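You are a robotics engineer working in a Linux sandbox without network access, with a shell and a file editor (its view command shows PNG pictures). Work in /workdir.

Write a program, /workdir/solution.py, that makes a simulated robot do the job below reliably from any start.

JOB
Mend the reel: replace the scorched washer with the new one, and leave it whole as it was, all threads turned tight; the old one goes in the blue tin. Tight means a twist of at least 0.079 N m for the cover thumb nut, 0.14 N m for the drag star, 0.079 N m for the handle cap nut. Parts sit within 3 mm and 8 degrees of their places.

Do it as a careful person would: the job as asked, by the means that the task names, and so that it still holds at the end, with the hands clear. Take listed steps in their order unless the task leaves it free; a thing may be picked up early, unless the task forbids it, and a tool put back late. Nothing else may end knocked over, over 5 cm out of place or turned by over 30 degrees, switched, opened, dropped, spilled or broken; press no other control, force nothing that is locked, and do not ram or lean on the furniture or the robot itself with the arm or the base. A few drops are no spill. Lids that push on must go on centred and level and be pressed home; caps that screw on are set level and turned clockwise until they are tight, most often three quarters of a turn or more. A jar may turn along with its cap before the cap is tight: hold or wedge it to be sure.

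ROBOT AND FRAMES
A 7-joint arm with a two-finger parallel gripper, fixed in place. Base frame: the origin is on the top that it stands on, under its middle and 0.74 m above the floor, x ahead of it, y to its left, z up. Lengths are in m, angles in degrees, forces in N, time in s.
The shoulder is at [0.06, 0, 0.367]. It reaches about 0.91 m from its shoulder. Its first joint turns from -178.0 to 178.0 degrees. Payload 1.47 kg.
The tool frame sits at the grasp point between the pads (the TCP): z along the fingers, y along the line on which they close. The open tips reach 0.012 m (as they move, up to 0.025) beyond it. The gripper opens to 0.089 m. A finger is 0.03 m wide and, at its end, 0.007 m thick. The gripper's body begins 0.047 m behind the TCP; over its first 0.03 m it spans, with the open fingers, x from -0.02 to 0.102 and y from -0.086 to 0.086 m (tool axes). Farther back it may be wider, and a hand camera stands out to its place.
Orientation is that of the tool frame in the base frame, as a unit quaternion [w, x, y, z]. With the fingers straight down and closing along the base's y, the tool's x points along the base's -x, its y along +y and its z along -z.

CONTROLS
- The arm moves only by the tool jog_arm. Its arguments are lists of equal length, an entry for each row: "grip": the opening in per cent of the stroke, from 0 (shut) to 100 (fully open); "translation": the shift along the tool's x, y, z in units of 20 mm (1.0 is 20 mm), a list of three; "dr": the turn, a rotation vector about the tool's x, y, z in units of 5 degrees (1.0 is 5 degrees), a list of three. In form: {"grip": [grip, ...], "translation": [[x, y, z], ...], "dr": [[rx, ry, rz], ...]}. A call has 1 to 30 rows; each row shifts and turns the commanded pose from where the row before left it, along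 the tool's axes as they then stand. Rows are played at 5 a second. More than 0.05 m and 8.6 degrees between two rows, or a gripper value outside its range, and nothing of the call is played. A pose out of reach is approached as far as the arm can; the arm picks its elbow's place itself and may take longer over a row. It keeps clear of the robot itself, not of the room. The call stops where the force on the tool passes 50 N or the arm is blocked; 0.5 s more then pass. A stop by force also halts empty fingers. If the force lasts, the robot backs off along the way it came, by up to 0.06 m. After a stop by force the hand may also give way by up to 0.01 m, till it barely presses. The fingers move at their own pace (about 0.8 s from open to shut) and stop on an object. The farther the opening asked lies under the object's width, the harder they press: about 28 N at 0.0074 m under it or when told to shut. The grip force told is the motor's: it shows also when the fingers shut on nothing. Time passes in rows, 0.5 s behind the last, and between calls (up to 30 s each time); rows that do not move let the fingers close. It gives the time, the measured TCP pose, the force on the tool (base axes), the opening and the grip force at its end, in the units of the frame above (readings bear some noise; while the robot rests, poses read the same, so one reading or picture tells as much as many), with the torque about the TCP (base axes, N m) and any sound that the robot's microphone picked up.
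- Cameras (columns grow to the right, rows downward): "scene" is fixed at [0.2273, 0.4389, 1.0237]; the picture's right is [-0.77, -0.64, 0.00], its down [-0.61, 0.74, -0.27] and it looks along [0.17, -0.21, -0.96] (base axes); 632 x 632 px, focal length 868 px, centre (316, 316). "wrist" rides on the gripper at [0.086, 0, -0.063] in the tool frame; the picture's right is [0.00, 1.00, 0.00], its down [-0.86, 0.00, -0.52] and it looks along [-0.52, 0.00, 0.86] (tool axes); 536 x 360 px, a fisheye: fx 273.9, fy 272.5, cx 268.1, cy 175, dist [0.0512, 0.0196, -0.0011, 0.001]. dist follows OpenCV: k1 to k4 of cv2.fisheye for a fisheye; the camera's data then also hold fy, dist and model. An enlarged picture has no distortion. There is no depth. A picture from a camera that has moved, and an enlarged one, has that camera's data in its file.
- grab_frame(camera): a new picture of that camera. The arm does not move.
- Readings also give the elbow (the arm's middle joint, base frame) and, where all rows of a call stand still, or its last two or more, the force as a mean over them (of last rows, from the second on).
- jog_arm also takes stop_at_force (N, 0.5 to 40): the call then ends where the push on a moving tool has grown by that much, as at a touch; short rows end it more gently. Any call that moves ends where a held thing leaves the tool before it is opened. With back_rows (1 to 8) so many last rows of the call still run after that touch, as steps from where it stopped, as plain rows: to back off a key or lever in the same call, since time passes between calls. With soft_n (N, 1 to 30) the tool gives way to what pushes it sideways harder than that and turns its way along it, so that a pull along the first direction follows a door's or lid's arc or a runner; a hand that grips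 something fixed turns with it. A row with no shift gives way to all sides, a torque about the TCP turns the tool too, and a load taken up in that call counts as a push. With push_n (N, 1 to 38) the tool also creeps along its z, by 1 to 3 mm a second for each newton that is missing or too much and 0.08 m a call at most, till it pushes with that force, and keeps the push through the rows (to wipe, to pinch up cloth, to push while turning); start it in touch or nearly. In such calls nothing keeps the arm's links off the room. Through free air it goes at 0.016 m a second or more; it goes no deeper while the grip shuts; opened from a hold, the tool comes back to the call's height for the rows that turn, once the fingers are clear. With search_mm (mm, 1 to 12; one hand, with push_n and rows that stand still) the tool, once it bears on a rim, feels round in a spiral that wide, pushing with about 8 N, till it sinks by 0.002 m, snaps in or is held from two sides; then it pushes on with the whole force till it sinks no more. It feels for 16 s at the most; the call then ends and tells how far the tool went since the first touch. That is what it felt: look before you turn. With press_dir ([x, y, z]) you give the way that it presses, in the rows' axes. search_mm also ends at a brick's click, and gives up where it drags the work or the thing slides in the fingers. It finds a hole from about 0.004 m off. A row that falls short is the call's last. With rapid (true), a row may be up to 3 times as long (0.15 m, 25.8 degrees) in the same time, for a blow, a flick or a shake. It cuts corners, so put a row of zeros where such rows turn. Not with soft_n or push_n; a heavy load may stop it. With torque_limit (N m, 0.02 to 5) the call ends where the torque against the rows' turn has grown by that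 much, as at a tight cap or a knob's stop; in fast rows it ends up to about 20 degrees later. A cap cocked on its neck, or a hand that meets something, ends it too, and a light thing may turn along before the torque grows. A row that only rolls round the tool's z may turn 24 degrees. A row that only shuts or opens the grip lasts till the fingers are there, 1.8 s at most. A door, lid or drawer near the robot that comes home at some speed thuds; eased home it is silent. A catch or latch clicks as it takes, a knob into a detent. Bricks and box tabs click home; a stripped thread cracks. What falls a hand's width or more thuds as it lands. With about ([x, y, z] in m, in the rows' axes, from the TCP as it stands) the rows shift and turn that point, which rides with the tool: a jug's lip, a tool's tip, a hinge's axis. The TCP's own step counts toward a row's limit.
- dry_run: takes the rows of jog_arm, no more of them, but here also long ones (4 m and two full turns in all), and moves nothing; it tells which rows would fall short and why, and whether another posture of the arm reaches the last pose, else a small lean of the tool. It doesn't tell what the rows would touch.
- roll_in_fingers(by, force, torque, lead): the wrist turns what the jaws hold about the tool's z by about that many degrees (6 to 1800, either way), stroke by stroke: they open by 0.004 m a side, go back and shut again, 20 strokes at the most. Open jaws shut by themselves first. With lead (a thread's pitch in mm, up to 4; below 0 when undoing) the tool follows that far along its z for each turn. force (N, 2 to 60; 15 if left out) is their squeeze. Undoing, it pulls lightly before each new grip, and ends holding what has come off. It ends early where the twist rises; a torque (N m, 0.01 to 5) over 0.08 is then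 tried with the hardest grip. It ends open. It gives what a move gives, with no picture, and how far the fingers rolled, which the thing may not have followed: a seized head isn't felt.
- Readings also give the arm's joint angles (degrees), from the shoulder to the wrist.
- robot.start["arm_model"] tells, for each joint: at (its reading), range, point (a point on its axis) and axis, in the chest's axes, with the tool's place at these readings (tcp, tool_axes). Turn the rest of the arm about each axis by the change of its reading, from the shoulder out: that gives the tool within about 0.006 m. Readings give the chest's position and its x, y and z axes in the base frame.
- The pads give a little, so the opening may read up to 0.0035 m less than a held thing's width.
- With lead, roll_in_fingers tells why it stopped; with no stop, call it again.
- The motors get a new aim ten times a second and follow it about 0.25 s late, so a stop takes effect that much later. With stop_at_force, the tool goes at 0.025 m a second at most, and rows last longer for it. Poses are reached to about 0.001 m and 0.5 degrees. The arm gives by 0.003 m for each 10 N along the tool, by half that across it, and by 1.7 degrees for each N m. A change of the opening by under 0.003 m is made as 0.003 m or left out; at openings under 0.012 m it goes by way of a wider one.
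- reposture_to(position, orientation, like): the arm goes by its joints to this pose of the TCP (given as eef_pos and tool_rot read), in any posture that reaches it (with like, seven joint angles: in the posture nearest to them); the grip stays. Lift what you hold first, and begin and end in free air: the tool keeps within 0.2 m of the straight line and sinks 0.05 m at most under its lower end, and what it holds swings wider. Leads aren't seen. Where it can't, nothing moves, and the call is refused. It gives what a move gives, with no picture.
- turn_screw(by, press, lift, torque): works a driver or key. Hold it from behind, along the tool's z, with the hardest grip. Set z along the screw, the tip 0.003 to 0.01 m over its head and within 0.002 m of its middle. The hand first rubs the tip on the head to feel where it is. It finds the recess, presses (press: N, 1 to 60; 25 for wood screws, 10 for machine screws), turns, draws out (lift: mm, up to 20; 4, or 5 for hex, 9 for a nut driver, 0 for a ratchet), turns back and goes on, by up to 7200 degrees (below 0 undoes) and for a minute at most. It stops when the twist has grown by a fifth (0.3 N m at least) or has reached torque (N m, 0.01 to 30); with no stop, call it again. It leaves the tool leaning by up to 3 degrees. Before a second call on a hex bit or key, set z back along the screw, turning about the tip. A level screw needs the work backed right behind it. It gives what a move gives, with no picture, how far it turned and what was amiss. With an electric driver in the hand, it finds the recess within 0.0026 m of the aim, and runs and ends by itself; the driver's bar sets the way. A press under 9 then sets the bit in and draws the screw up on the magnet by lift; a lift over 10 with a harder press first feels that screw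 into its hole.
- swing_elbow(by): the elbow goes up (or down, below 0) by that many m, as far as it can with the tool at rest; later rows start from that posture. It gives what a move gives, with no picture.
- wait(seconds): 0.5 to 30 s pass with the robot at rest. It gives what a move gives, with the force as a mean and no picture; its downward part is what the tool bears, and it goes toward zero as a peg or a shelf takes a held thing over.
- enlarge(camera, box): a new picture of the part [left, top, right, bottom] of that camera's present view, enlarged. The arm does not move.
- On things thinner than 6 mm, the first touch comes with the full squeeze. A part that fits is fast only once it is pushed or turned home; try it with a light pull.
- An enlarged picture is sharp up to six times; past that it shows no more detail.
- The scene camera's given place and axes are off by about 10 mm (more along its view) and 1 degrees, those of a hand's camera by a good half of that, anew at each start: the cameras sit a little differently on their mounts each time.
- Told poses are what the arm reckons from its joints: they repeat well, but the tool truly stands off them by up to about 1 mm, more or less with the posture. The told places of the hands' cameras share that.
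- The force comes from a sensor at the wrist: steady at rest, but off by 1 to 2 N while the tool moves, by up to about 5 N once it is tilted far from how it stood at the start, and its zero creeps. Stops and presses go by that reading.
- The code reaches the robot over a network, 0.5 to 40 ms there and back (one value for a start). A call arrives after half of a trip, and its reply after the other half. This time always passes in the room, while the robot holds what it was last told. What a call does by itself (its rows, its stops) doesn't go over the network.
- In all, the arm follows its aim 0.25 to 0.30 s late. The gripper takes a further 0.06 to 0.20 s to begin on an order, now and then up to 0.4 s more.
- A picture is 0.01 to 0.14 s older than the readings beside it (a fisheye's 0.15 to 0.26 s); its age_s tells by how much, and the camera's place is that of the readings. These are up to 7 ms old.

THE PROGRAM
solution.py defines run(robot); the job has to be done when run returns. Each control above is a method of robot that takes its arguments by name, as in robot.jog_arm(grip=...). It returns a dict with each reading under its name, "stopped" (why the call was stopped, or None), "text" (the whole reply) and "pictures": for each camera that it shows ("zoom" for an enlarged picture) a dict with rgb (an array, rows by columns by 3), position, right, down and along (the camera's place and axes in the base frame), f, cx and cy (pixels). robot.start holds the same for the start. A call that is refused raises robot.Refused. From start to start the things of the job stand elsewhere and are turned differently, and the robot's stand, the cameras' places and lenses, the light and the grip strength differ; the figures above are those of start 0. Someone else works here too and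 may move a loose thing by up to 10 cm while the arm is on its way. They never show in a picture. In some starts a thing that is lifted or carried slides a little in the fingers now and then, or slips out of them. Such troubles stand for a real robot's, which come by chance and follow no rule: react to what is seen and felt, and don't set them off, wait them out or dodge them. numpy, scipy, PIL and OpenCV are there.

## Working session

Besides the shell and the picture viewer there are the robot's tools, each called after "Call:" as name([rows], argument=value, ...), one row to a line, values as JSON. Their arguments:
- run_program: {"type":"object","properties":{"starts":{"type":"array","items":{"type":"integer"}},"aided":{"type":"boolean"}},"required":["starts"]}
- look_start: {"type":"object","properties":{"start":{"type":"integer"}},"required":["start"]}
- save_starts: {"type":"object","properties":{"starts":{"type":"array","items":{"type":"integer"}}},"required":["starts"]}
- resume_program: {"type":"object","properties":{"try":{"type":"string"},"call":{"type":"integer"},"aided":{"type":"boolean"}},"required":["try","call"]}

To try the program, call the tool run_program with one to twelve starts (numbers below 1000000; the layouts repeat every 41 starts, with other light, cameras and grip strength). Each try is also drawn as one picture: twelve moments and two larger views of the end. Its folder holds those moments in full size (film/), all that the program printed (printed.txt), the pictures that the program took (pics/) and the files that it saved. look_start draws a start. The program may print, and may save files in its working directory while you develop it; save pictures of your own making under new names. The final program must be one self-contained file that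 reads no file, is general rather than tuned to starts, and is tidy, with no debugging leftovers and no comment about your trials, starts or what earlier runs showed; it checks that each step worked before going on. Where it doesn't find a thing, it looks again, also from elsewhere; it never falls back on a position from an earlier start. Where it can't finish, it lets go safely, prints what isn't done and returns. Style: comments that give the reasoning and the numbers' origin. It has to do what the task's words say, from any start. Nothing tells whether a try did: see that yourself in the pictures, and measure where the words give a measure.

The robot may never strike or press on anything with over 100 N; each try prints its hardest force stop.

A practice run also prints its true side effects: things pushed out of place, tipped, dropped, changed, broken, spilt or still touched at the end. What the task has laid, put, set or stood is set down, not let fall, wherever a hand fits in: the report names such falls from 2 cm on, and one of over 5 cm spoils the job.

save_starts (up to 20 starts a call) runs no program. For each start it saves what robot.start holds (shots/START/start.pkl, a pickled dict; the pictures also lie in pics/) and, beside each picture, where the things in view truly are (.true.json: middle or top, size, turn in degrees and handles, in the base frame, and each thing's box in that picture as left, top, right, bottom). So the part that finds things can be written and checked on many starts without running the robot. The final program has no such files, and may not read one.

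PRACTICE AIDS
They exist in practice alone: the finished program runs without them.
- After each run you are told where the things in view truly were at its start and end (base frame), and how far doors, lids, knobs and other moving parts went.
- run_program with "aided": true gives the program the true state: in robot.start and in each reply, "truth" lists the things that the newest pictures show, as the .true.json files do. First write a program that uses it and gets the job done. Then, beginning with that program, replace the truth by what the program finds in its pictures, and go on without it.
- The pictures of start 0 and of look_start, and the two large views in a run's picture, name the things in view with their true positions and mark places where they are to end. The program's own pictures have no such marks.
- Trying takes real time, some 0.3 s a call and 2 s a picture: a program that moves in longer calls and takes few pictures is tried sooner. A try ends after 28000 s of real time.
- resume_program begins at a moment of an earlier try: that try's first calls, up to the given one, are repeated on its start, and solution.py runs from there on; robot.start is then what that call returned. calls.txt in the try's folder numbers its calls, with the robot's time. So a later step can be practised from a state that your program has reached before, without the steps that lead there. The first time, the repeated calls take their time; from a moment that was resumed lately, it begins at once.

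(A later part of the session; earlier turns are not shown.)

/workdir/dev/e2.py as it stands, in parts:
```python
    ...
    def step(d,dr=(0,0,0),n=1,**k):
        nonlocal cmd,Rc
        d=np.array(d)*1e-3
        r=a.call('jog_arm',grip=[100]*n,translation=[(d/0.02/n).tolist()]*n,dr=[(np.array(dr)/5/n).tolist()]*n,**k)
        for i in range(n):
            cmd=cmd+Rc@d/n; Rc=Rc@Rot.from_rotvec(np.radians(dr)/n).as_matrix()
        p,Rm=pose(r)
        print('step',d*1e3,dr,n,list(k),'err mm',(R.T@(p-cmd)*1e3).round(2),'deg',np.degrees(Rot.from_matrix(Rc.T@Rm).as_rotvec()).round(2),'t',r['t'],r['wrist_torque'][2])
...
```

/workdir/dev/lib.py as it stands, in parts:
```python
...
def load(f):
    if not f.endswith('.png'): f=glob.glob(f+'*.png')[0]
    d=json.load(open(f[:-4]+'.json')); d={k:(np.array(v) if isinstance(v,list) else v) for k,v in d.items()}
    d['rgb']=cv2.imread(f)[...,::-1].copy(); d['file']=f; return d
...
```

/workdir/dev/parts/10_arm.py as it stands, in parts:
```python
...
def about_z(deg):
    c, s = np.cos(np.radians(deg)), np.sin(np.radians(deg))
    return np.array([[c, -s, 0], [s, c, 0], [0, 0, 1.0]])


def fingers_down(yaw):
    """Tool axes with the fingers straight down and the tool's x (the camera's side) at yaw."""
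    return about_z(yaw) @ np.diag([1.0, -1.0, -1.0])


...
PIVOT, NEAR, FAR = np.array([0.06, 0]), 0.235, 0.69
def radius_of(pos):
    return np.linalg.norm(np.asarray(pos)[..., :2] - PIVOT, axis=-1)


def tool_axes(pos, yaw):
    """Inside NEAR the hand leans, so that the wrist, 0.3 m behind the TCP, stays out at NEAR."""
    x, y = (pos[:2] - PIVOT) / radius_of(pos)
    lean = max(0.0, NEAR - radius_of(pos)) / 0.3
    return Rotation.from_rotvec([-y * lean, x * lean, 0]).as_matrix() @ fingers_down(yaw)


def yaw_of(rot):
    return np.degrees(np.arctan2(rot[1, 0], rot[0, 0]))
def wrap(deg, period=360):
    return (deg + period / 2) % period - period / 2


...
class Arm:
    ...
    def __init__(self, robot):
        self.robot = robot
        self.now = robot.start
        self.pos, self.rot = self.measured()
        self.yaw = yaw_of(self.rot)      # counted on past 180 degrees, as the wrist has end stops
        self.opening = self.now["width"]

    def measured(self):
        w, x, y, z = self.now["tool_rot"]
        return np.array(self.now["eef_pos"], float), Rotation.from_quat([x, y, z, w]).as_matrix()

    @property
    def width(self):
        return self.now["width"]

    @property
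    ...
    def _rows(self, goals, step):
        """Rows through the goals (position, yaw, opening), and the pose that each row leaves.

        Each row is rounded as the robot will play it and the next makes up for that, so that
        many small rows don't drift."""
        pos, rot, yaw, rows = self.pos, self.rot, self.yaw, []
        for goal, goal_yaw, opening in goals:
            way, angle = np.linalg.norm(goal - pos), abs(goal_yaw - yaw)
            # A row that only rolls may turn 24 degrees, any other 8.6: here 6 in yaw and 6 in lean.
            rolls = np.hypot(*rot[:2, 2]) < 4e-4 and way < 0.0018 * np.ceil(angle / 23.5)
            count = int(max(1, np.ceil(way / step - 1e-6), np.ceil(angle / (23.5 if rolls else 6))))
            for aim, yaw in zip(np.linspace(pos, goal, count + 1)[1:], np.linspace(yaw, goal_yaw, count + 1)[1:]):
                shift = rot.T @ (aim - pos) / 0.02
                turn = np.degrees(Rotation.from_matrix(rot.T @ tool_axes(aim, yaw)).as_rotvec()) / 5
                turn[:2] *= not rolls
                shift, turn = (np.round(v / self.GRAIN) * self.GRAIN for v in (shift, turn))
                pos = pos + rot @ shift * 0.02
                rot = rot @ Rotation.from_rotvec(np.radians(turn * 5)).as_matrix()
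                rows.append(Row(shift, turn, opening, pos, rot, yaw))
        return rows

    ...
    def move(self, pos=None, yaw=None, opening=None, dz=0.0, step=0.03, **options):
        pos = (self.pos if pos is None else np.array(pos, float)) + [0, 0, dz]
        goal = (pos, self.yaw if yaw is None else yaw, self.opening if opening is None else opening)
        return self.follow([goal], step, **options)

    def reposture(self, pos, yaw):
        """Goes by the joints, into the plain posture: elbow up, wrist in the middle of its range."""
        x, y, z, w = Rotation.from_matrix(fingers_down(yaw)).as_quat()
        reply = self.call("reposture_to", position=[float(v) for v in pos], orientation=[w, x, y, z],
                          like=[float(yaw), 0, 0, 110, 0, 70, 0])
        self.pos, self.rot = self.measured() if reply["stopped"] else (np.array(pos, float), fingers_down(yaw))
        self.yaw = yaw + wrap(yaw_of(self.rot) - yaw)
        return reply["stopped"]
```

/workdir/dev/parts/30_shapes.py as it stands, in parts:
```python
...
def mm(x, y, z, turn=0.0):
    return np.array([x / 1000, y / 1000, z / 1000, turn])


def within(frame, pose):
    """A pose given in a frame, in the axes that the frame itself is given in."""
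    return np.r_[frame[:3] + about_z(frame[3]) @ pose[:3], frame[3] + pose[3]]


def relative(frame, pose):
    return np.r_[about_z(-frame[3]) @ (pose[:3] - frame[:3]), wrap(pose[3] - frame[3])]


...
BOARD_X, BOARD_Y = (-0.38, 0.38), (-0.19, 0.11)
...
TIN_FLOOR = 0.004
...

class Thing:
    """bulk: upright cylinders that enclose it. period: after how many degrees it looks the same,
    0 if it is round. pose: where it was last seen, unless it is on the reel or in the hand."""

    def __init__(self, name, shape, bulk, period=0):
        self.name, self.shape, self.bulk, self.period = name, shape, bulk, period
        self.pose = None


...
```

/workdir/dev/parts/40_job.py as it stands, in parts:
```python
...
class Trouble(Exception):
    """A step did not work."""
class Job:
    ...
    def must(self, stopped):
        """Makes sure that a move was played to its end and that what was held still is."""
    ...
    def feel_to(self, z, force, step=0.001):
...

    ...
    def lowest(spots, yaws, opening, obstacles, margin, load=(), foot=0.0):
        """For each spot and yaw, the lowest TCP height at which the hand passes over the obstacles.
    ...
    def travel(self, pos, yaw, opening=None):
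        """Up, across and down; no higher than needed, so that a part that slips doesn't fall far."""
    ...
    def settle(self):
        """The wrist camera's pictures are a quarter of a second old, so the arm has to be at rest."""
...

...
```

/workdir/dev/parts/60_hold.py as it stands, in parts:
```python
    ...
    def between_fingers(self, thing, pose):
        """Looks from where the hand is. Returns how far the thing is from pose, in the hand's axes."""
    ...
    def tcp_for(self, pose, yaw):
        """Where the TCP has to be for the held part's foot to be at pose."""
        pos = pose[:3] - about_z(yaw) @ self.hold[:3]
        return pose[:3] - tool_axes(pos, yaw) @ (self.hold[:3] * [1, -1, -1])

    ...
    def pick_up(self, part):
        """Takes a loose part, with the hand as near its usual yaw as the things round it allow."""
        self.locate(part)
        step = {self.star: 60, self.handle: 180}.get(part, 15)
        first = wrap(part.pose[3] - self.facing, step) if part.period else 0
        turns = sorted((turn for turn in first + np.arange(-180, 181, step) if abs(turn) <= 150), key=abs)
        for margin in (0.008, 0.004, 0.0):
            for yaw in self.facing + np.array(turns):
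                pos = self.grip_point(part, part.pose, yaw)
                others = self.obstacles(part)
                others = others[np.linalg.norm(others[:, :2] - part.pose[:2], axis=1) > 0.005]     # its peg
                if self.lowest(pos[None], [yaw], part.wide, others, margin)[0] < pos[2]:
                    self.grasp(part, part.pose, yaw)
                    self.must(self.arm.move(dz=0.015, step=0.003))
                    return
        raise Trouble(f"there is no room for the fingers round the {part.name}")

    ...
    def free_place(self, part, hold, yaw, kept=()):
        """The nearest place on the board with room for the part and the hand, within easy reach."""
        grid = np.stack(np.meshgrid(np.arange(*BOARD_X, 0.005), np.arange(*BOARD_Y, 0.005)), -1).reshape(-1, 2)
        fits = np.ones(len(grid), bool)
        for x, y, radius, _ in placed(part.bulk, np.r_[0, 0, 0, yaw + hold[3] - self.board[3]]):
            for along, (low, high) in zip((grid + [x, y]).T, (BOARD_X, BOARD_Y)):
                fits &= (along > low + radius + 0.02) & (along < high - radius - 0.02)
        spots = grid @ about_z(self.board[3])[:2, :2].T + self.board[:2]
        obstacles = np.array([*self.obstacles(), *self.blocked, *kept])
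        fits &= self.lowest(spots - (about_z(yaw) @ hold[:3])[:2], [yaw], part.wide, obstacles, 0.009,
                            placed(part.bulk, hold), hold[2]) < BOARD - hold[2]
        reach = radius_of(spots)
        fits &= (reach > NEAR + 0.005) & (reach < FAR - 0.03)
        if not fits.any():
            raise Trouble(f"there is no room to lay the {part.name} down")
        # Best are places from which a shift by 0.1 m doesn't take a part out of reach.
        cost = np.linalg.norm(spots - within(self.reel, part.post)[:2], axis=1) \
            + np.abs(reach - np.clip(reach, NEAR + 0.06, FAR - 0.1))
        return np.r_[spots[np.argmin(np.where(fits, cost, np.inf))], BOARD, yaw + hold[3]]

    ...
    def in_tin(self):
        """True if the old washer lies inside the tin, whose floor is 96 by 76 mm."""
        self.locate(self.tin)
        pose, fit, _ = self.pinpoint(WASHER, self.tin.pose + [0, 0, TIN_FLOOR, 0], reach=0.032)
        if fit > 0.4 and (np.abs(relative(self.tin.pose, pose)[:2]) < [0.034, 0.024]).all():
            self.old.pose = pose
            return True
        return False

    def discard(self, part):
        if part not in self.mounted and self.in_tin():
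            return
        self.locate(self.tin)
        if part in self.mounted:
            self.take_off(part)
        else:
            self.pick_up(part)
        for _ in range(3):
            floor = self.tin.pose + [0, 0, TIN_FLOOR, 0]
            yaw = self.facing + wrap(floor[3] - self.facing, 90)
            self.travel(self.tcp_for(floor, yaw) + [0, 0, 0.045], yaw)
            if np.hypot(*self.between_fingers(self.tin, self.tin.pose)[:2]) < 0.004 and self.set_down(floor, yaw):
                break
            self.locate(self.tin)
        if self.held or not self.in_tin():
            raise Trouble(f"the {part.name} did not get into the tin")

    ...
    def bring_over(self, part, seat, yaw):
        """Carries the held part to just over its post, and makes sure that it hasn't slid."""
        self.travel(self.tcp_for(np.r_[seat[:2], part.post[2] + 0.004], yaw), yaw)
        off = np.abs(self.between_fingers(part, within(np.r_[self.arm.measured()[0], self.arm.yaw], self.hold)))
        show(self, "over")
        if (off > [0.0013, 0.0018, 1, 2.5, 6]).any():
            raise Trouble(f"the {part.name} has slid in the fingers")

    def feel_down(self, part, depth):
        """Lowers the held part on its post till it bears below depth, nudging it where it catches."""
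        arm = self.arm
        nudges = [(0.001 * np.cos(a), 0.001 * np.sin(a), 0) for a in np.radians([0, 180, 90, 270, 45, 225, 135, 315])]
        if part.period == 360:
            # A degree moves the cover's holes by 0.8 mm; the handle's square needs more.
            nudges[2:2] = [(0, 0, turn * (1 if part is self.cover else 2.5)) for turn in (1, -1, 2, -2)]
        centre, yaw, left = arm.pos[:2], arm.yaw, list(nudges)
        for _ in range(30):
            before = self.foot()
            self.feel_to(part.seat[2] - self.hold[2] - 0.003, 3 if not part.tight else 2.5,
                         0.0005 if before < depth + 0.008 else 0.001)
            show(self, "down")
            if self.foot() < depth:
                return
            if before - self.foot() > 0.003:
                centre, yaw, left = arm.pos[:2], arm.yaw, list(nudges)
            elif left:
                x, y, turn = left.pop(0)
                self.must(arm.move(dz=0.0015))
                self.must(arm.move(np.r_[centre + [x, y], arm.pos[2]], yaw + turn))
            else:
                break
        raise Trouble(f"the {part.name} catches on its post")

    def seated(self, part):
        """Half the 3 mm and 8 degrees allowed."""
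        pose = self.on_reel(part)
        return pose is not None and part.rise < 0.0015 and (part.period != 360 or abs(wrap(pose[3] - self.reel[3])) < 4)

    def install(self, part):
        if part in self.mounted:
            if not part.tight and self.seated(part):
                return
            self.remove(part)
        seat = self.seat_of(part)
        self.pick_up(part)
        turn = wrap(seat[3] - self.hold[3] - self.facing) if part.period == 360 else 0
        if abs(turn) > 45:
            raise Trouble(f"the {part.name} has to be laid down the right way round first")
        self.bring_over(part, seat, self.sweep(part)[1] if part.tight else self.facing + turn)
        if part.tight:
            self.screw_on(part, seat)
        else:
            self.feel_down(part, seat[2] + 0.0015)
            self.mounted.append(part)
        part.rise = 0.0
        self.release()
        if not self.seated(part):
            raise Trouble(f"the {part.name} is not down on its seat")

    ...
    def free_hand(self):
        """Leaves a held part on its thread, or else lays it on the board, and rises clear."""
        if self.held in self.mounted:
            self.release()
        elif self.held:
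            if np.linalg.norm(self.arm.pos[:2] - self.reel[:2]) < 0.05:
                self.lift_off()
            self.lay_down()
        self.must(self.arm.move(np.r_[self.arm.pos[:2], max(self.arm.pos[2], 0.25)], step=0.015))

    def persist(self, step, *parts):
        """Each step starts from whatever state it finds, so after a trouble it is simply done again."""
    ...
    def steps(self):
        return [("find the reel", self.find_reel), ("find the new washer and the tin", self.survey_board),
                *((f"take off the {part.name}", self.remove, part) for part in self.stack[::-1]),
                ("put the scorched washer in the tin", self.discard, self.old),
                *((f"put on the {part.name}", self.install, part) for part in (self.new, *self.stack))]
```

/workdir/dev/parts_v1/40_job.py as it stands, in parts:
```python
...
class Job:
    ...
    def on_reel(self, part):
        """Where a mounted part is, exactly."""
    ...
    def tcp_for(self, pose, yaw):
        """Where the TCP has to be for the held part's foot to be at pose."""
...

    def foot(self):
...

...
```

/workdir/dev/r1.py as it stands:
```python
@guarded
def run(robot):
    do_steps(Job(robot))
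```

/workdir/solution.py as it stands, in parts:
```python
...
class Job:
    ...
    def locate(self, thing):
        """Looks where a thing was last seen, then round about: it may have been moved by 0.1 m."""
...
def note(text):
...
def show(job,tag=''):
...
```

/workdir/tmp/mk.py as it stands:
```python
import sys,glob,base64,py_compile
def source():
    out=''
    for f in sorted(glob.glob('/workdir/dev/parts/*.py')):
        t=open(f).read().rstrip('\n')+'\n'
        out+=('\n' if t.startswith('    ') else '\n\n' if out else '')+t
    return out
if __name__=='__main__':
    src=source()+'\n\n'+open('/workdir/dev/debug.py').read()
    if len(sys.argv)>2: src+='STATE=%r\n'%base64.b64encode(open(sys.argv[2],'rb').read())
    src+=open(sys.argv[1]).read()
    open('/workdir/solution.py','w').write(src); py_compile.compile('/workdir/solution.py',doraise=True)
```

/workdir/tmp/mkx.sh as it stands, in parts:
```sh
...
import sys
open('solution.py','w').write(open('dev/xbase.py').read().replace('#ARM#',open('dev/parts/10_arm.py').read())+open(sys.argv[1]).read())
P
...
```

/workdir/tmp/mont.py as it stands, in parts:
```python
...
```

View /workdir/tmp/a.png

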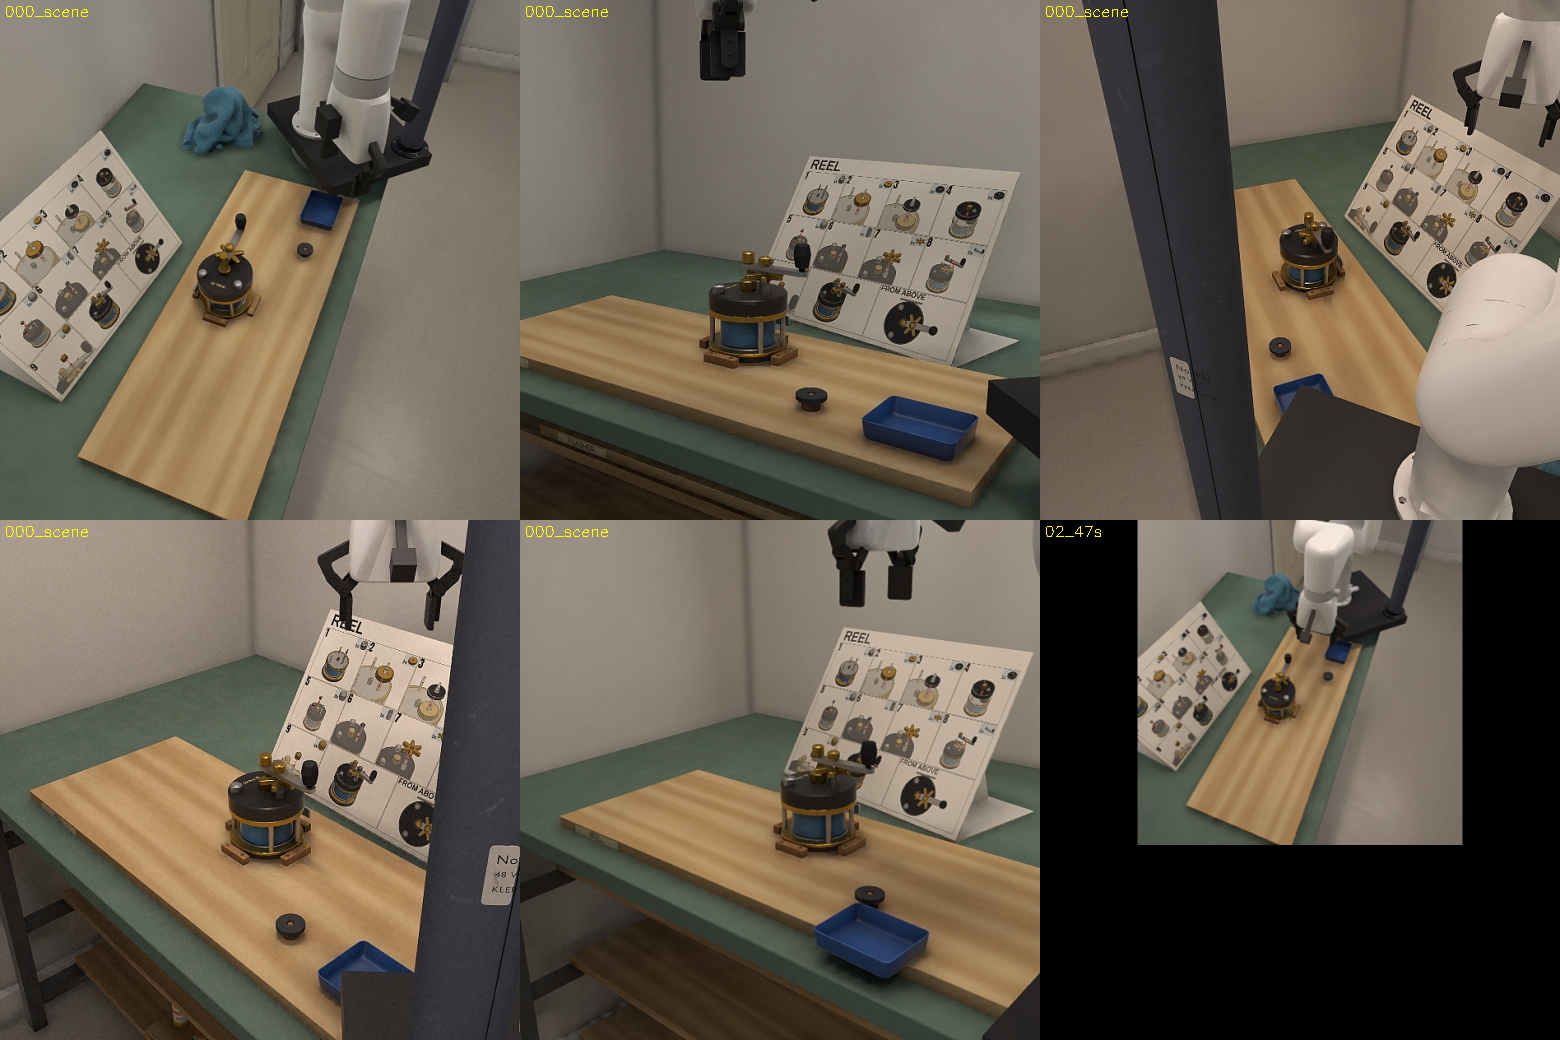

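```bash
cd /workdir && for r in 024_start37 024_start1 024_start34 023_start0 023_start13 022_start0 022_start16; do echo "#### $r"; sed -n '/== 8 /,/== 9 /p;/== 11 /,/== 12 /p' runs/$r/log.txt | grep "set \|on reel\|down \|grasp\|between" | cut -c1-130 | awk 'NR<=10 || /on reel/'; done
```

```text
#### 024_start37
  on reel 0.82 0.65 [-0.41   0.029  0.24  -0.093]
  grasp c=354 t=673 p=(-0.4,0.2) tip=109.3 e=(0.0,0.2,0.1) yaw=-0.1 w=22.0 F=(0.6,0.4,0.3) Tz=0.01 
  set True 0.1 c=358 t=687 p=(151.2,-4.1) foot=18.1 e=(0.5,0.0,0.0) yaw=-0.1 w=22.0 F=(0.7,-0.0,-0.1) Tz=0.02 
  between 0.85 0.67 [ 0.23   0.1    0.    -0.523 -0.24 ] | 0.68 [0.134 0.087 0.183]
  grasp c=443 t=806 p=(150.2,-3.8) tip=43.0 e=(-0.6,-0.4,0.0) yaw=0.7 w=22.0 F=(0.5,0.4,0.2) Tz=0.02 
  between 0.75 0.63 [ 0.025  0.653  0.    -0.07  -0.667] | 0.78 [-0.256  0.658  0.361]
  down c=450 t=830 p=(-1.1,0.0) foot=86.0 e=(-0.3,-0.1,0.0) yaw=0.2 w=22.0 F=(0.8,0.1,0.8) Tz=0.03 
  down c=451 t=831 p=(-1.1,0.0) foot=86.0 e=(-0.3,-0.1,0.0) yaw=0.2 w=22.0 F=(0.9,0.2,0.7) Tz=0.02 
  down c=454 t=834 p=(-1.3,-0.1) foot=86.0 e=(0.4,-0.2,-0.0) yaw=0.2 w=22.0 F=(1.7,0.4,0.1) Tz=0.04 
  down c=457 t=837 p=(-0.0,-0.0) foot=86.1 e=(-0.2,-0.2,0.0) yaw=0.2 w=22.0 F=(0.5,0.2,0.1) Tz=0.01 
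  on reel 0.80 0.44 [ 0.068 -0.081 -0.15  -0.083]
#### 024_start1
  on reel 0.82 0.78 [-0.133 -0.119  0.028 -0.048]
  grasp c=342 t=664 p=(0.1,0.4) tip=109.0 e=(0.2,0.5,0.0) yaw=0.1 w=22.1 F=(-0.7,0.9,0.3) Tz=0.01 
  set True -0.1 c=346 t=678 p=(147.2,30.2) foot=17.9 e=(0.1,0.3,0.0) yaw=0.1 w=22.1 F=(-0.5,0.8,0.0) Tz=-0.01 
  between 0.84 0.61 [-0.276  0.075  0.     0.139  0.298] | 0.71 [-0.044  0.15   0.315]
  grasp c=428 t=792 p=(146.0,31.2) tip=42.8 e=(-0.4,0.1,-0.2) yaw=0.4 w=22.1 F=(-0.3,0.9,-0.1) Tz=-0.01 
  between 0.76 0.59 [ 0.441 -0.402  0.    -0.438 -0.325] | 0.76 [ 0.378 -0.438  0.428]
  down c=435 t=816 p=(-0.1,0.3) foot=83.9 e=(0.3,0.2,-0.0) yaw=-0.1 w=22.1 F=(-1.0,0.4,0.1) Tz=0.0 
  on reel 0.82 0.72 [-0.111  0.174  0.286 -0.966]
#### 024_start34
  on reel 0.79 0.70 [-0.054  0.005  0.192  0.033]
  grasp c=344 t=674 p=(-0.6,0.4) tip=109.7 e=(-0.5,0.5,0.5) yaw=0.1 w=22.0 F=(0.4,-0.1,0.0) Tz=-0.03 
  set True -0.0 c=348 t=688 p=(148.4,-8.2) foot=18.0 e=(0.1,0.8,0.0) yaw=0.1 w=22.0 F=(-0.1,-0.4,0.5) Tz=0.0 
  between 0.87 0.78 [-0.044  0.285  0.    -0.23  -0.105] | 0.77 [-0.076  0.289  0.161]
  grasp c=432 t=807 p=(148.7,-7.8) tip=42.8 e=(-0.3,0.5,-0.1) yaw=0.2 w=22.0 F=(0.1,-0.4,-0.1) Tz=-0.04 
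  between 0.81 0.64 [-0.139  0.056  0.    -0.081 -0.134] | 0.80 [-0.139  0.036  0.4  ]
  down c=439 t=831 p=(-0.3,0.4) foot=84.0 e=(0.1,0.5,-0.0) yaw=0.1 w=22.0 F=(0.2,-0.4,0.0) Tz=-0.04 
  on reel 0.81 0.72 [-0.001 -0.251  0.207  0.061]
#### 023_start0
#### 023_start13
#### 022_start0
#### 022_start16
```

```bash
cd /workdir && grep -h "tin" runs/02[0-2]_start16/log.txt | head; ls runs/022_start16/film; python3 - <<'EOF'
import json
for s in (16,):
    d=json.load(open(f'/workdir/shots/{s}/pics/000_scene.true.json'))
    print([t for t in d['things'] if 'tin' in t['name']])
EOF
python3 tmp/mont.py 2 700 runs/022_start16/film/00*.png runs/022_start16/film/11*.png
```

```text
tin 0.90 [  0.222  -0.188   0.018 176.   ]
00_0s.png
01_29s.png
02_45s.png
03_69s.png
04_93s.png
05_120s.png
06_144s.png
07_188s.png
08_240s.png
09_304s.png
10_359s.png
11_436s.png
[{'name': 'tin', 'top': [0.337, 0.064, 0.022], 'size': [0.09, 0.07], 'yaw': -2.0}, {'name': 'blue tin', 'centre': [0.337, 0.064, 0.029], 'size': [0.1, 0.08, 0.022], 'yaw': -2.0, 'tilt': 0, 'foot_top_z': [0.018, 0.04], 'box': [357, 465, 498, 556]}]
```

View /workdir/tmp/a.png

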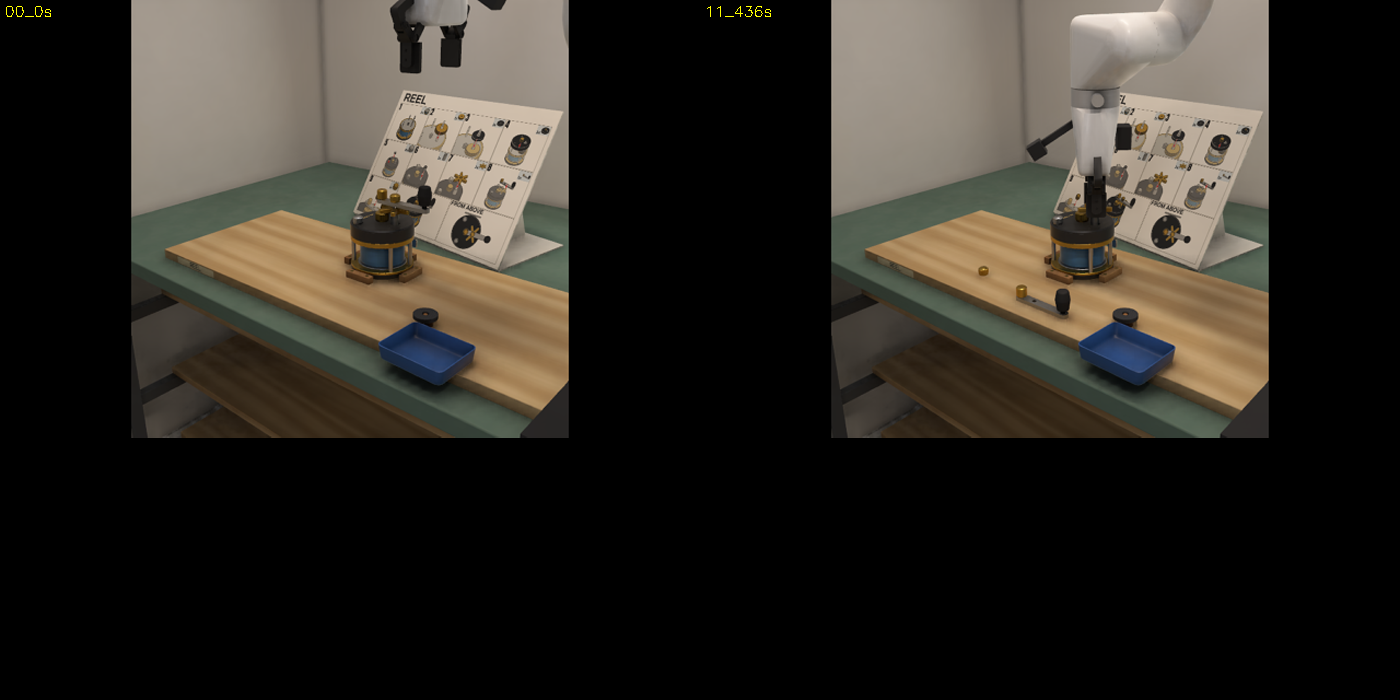

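```bash
cd /workdir && cp -r dev/parts dev/parts_v2 && python3 - <<'EOF'
import re
def sub(f,a,b,n=1):
    t=open(f).read(); assert t.count(a)>=1,(f,a); assert n==0 or t.count(a)==n,(f,a,t.count(a)); open(f,'w').write(t.replace(a,b))
A='dev/parts/10_arm.py'; H='dev/parts/60_hold.py'; J='dev/parts/40_job.py'
sub(A,'''def tool_axes(pos, yaw):
    """Inside NEAR the hand leans, so that the wrist, 0.3 m behind the TCP, stays out at NEAR."""
    x, y = (pos[:2] - PIVOT) / radius_of(pos)
    lean = max(0.0, NEAR - radius_of(pos)) / 0.3
    return Rotation.from_rotvec([-y * lean, x * lean, 0]).as_matrix() @ fingers_down(yaw)


''','')
sub(A,'''        self.opening = self.now["width"]

''','''        self.opening = self.now["width"]
        self.near = NEAR

    def axes(self, pos, yaw):
        """Close to the robot the hand leans, so that the wrist, 0.25 m behind the TCP, stays out."""
        x, y = (pos[:2] - PIVOT) / radius_of(pos)
        lean = max(0.0, self.near - radius_of(pos)) / 0.25
        return Rotation.from_rotvec([-y * lean, x * lean, 0]).as_matrix() @ fingers_down(yaw)

''')
sub(A,'rot.T @ tool_axes(aim, yaw)','rot.T @ self.axes(aim, yaw)')
sub(A,'''    def reposture(self''','''    def reaches(self, pos, yaw):
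        """Asks whether the hand can come down to that pose, with 5 mm to spare."""
        rot = self.axes(pos, yaw)
        across, down = self.rot.T @ (np.r_[pos[:2], 0.2] - self.pos), rot.T @ [0, 0, pos[2] - 0.205]
        turn = np.degrees(Rotation.from_matrix(self.rot.T @ rot).as_rotvec())
        reply = self.robot.dry_run(grip=[60, 60], translation=[(across / 0.02).tolist(), (down / 0.02).tolist()],
                                   dr=[(turn / 5).tolist(), [0, 0, 0]])
        return not reply.get("would fall short")

    def reposture(self''')
sub(H,'tool_axes(pos, yaw) @','self.arm.axes(pos, yaw) @')
sub(H,'''                if self.lowest(pos[None], [yaw], part.wide, others, margin)[0] < pos[2]:
''','''                if self.lowest(pos[None], [yaw], part.wide, others, margin)[0] < pos[2] and self.arm.reaches(pos, yaw):
''')
sub(H,'''    def discard(self, part):''','''    def place_in_tin(self):
        """Where on the tin's floor to lay the washer, and the hand's yaw for it.

        The middle is best. But the robot's base plate may be in the hand's way, and a tin that
        juts out over the board's edge must be loaded on the side that is borne."""
        straight = self.facing + wrap(self.tin.pose[3] - self.facing, 180)
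        # The open fingers need 33 mm to either side, the washer 18 mm.
        options = [(straight, x, 0) for x in (0, -10, 10, -20, 20)]
        options += [(straight + turn, x, y) for turn in (90, -90) for x in (0, -10, 10) for y in (0, -12, 12)
                    if abs(straight + turn - self.facing) < 135]
        for margin, self.arm.near in ((0.01, NEAR), (0.01, NEAR + 0.06), (-1, NEAR), (-1, NEAR + 0.06)):
            for yaw, x, y in options:
                floor = within(self.tin.pose, mm(x, y, 1000 * TIN_FLOOR))
                if on_board(relative(self.board, floor), margin) and self.arm.reaches(self.tcp_for(floor, yaw), yaw):
                    return floor, yaw
        raise Trouble("the tin is out of reach")

    def discard(self, part):''')
sub(H,'''            floor = self.tin.pose + [0, 0, TIN_FLOOR, 0]
            yaw = self.facing + wrap(floor[3] - self.facing, 90)
''','''            floor, yaw = self.place_in_tin()
            note(f"tin place {relative(self.tin.pose, floor)} {yaw - self.facing:.0f} {self.arm.near}")
''')
sub(H,'''            self.locate(self.tin)
        if self.held or''','''            self.locate(self.tin)
        self.arm.near = NEAR
        if self.held or''')
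sub(H,'''            for along, (low, high) in zip((grid + [x, y]).T, (BOARD_X, BOARD_Y)):
                fits &= (along > low + radius + 0.02) & (along < high - radius - 0.02)
''','''            fits &= on_board(grid + [x, y], radius + 0.02)
''')
sub('dev/parts/30_shapes.py','''

class Thing:''','''

def on_board(spots, margin):
    x, y = spots[..., 0], spots[..., 1]
    return np.minimum(np.minimum(x - BOARD_X[0], BOARD_X[1] - x), np.minimum(y - BOARD_Y[0], BOARD_Y[1] - y)) > margin


class Thing:''')
sub(H,'''        """Carries the held part to just over its post, and makes sure that it hasn't slid."""
        self.travel(self.tcp_for(np.r_[seat[:2], part.post[2] + 0.004], yaw), yaw)
        off = np.abs(self.between_fingers(part, within(np.r_[self.arm.measured()[0], self.arm.yaw], self.hold)))
        show(self, "over")
        if (off > [0.0013, 0.0018, 1, 2.5, 6]).any():
            raise Trouble(f"the {part.name} has slid in the fingers")
''','''        """Carries the held part to just over its post, and corrects the aim by a look at the part.

        The told pose of the tool is off by up to 1 mm, differently in each posture; a nut finds
        its stud only from about 0.7 mm."""
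        arm = self.arm
        self.travel(self.tcp_for(np.r_[seat[:2], part.post[2] + 0.004], yaw), yaw)
        self.settle()
        pos = arm.measured()[0]
        off = self.between_fingers(part, within(np.r_[pos, yaw], self.hold))
        show(self, "over")
        if (np.abs(off) > [0.0025, 0.0025, 1, 3, 6]).any():
            raise Trouble(f"the {part.name} has slid in the fingers")
        self.must(arm.move(arm.pos - about_z(yaw) @ off[:3], yaw - (off[3] if part.period == 360 else 0)))
''')
sub(H,'''        centre, yaw, left = arm.pos[:2], arm.yaw, list(nudges)
        for _ in range(30):
            before = self.foot()
            self.feel_to(part.seat[2] - self.hold[2] - 0.003, 3 if not part.tight else 2.5,
                         0.0005 if before < depth + 0.008 else 0.001)
''','''        centre, yaw, left = arm.pos[:2], arm.yaw, list(nudges)
        for attempt in range(30):
            before = self.foot()
            self.feel_to(part.seat[2] - self.hold[2] - 0.003, 2.5 if part.tight else 4 if attempt else 3,
                         0.0005 if before < depth + 0.008 else 0.001)
''')
sub(H,'''            self.feel_down(part, seat[2] + 0.0015)
''','''            # The cover's lip may catch 2 mm early; let go there, it centres itself.
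            self.feel_down(part, seat[2] + (0.0028 if part is self.cover else 0.0015))
''')
sub(H,'''        """Half the 3 mm and 8 degrees allowed."""
        pose = self.on_reel(part)
        return pose is not None and part.rise < 0.0015 and''','''        """Within half the 3 mm and 8 degrees allowed; the star's height is seen less surely."""
        pose = self.on_reel(part)
        return pose is not None and part.rise < (0.0025 if part is self.star else 0.0015) \\
            and''')
sub(H,'''        """Leaves a held part on its thread, or else lays it on the board, and rises clear."""
''','''        """Leaves a held part on its thread, or else lays it on the board, and rises clear."""
        self.arm.near = NEAR
''')
sub(H,'''for part in (self.new, *self.stack))]''','''for part in (self.new, *self.stack)),
                ("make sure that the scorched washer is in the tin", self.discard, self.old)]''')
open('dev/parts/70_run.py','w').write('''def run(robot):
    job = Job(robot)
    steps = job.steps()
    while steps:
        try:
            job.persist(*steps[0][1:])
        except Trouble:
            break
        steps.pop(0)
    try:
        job.persist(job.free_hand)
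    except Trouble:
        job.arm.move(opening=job.held.wide if job.held else None)
    print("Not done: " + "; ".join(step[0] for step in steps) if steps else "The reel is mended.")
''')
EOF
python3 tmp/mk.py dev/r1.py && grep -n "tool_axes" solution.py
```

```text
(no output)
```

```bash
cd /workdir && python3 - <<'EOF'
H='dev/parts/60_hold.py'
t=open(H).read()
a='''        self.travel(self.tcp_for(np.r_[seat[:2], part.post[2] + 0.004], yaw), yaw)
        self.settle()
'''
b='''        aim = self.tcp_for(np.r_[seat[:2], part.post[2] + 0.004], yaw)
        self.travel(aim, yaw)
        self.settle()
'''
assert a in t; t=t.replace(a,b)
a='''        self.must(arm.move(arm.pos - about_z(yaw) @ off[:3], yaw - (off[3] if part.period == 360 else 0)))
'''
b='''        miss = (pos - aim + about_z(yaw) @ off[:3]) * [1, 1, 0]
        self.must(arm.move(aim - miss, yaw - (off[3] if part.period == 360 else 0)))
'''
assert a in t; t=t.replace(a,b)
open(H,'w').write(t)
EOF
python3 tmp/mk.py dev/r1.py; python3 -m pyflakes solution.py 2>/dev/null | head
```

```text
(no output)
```

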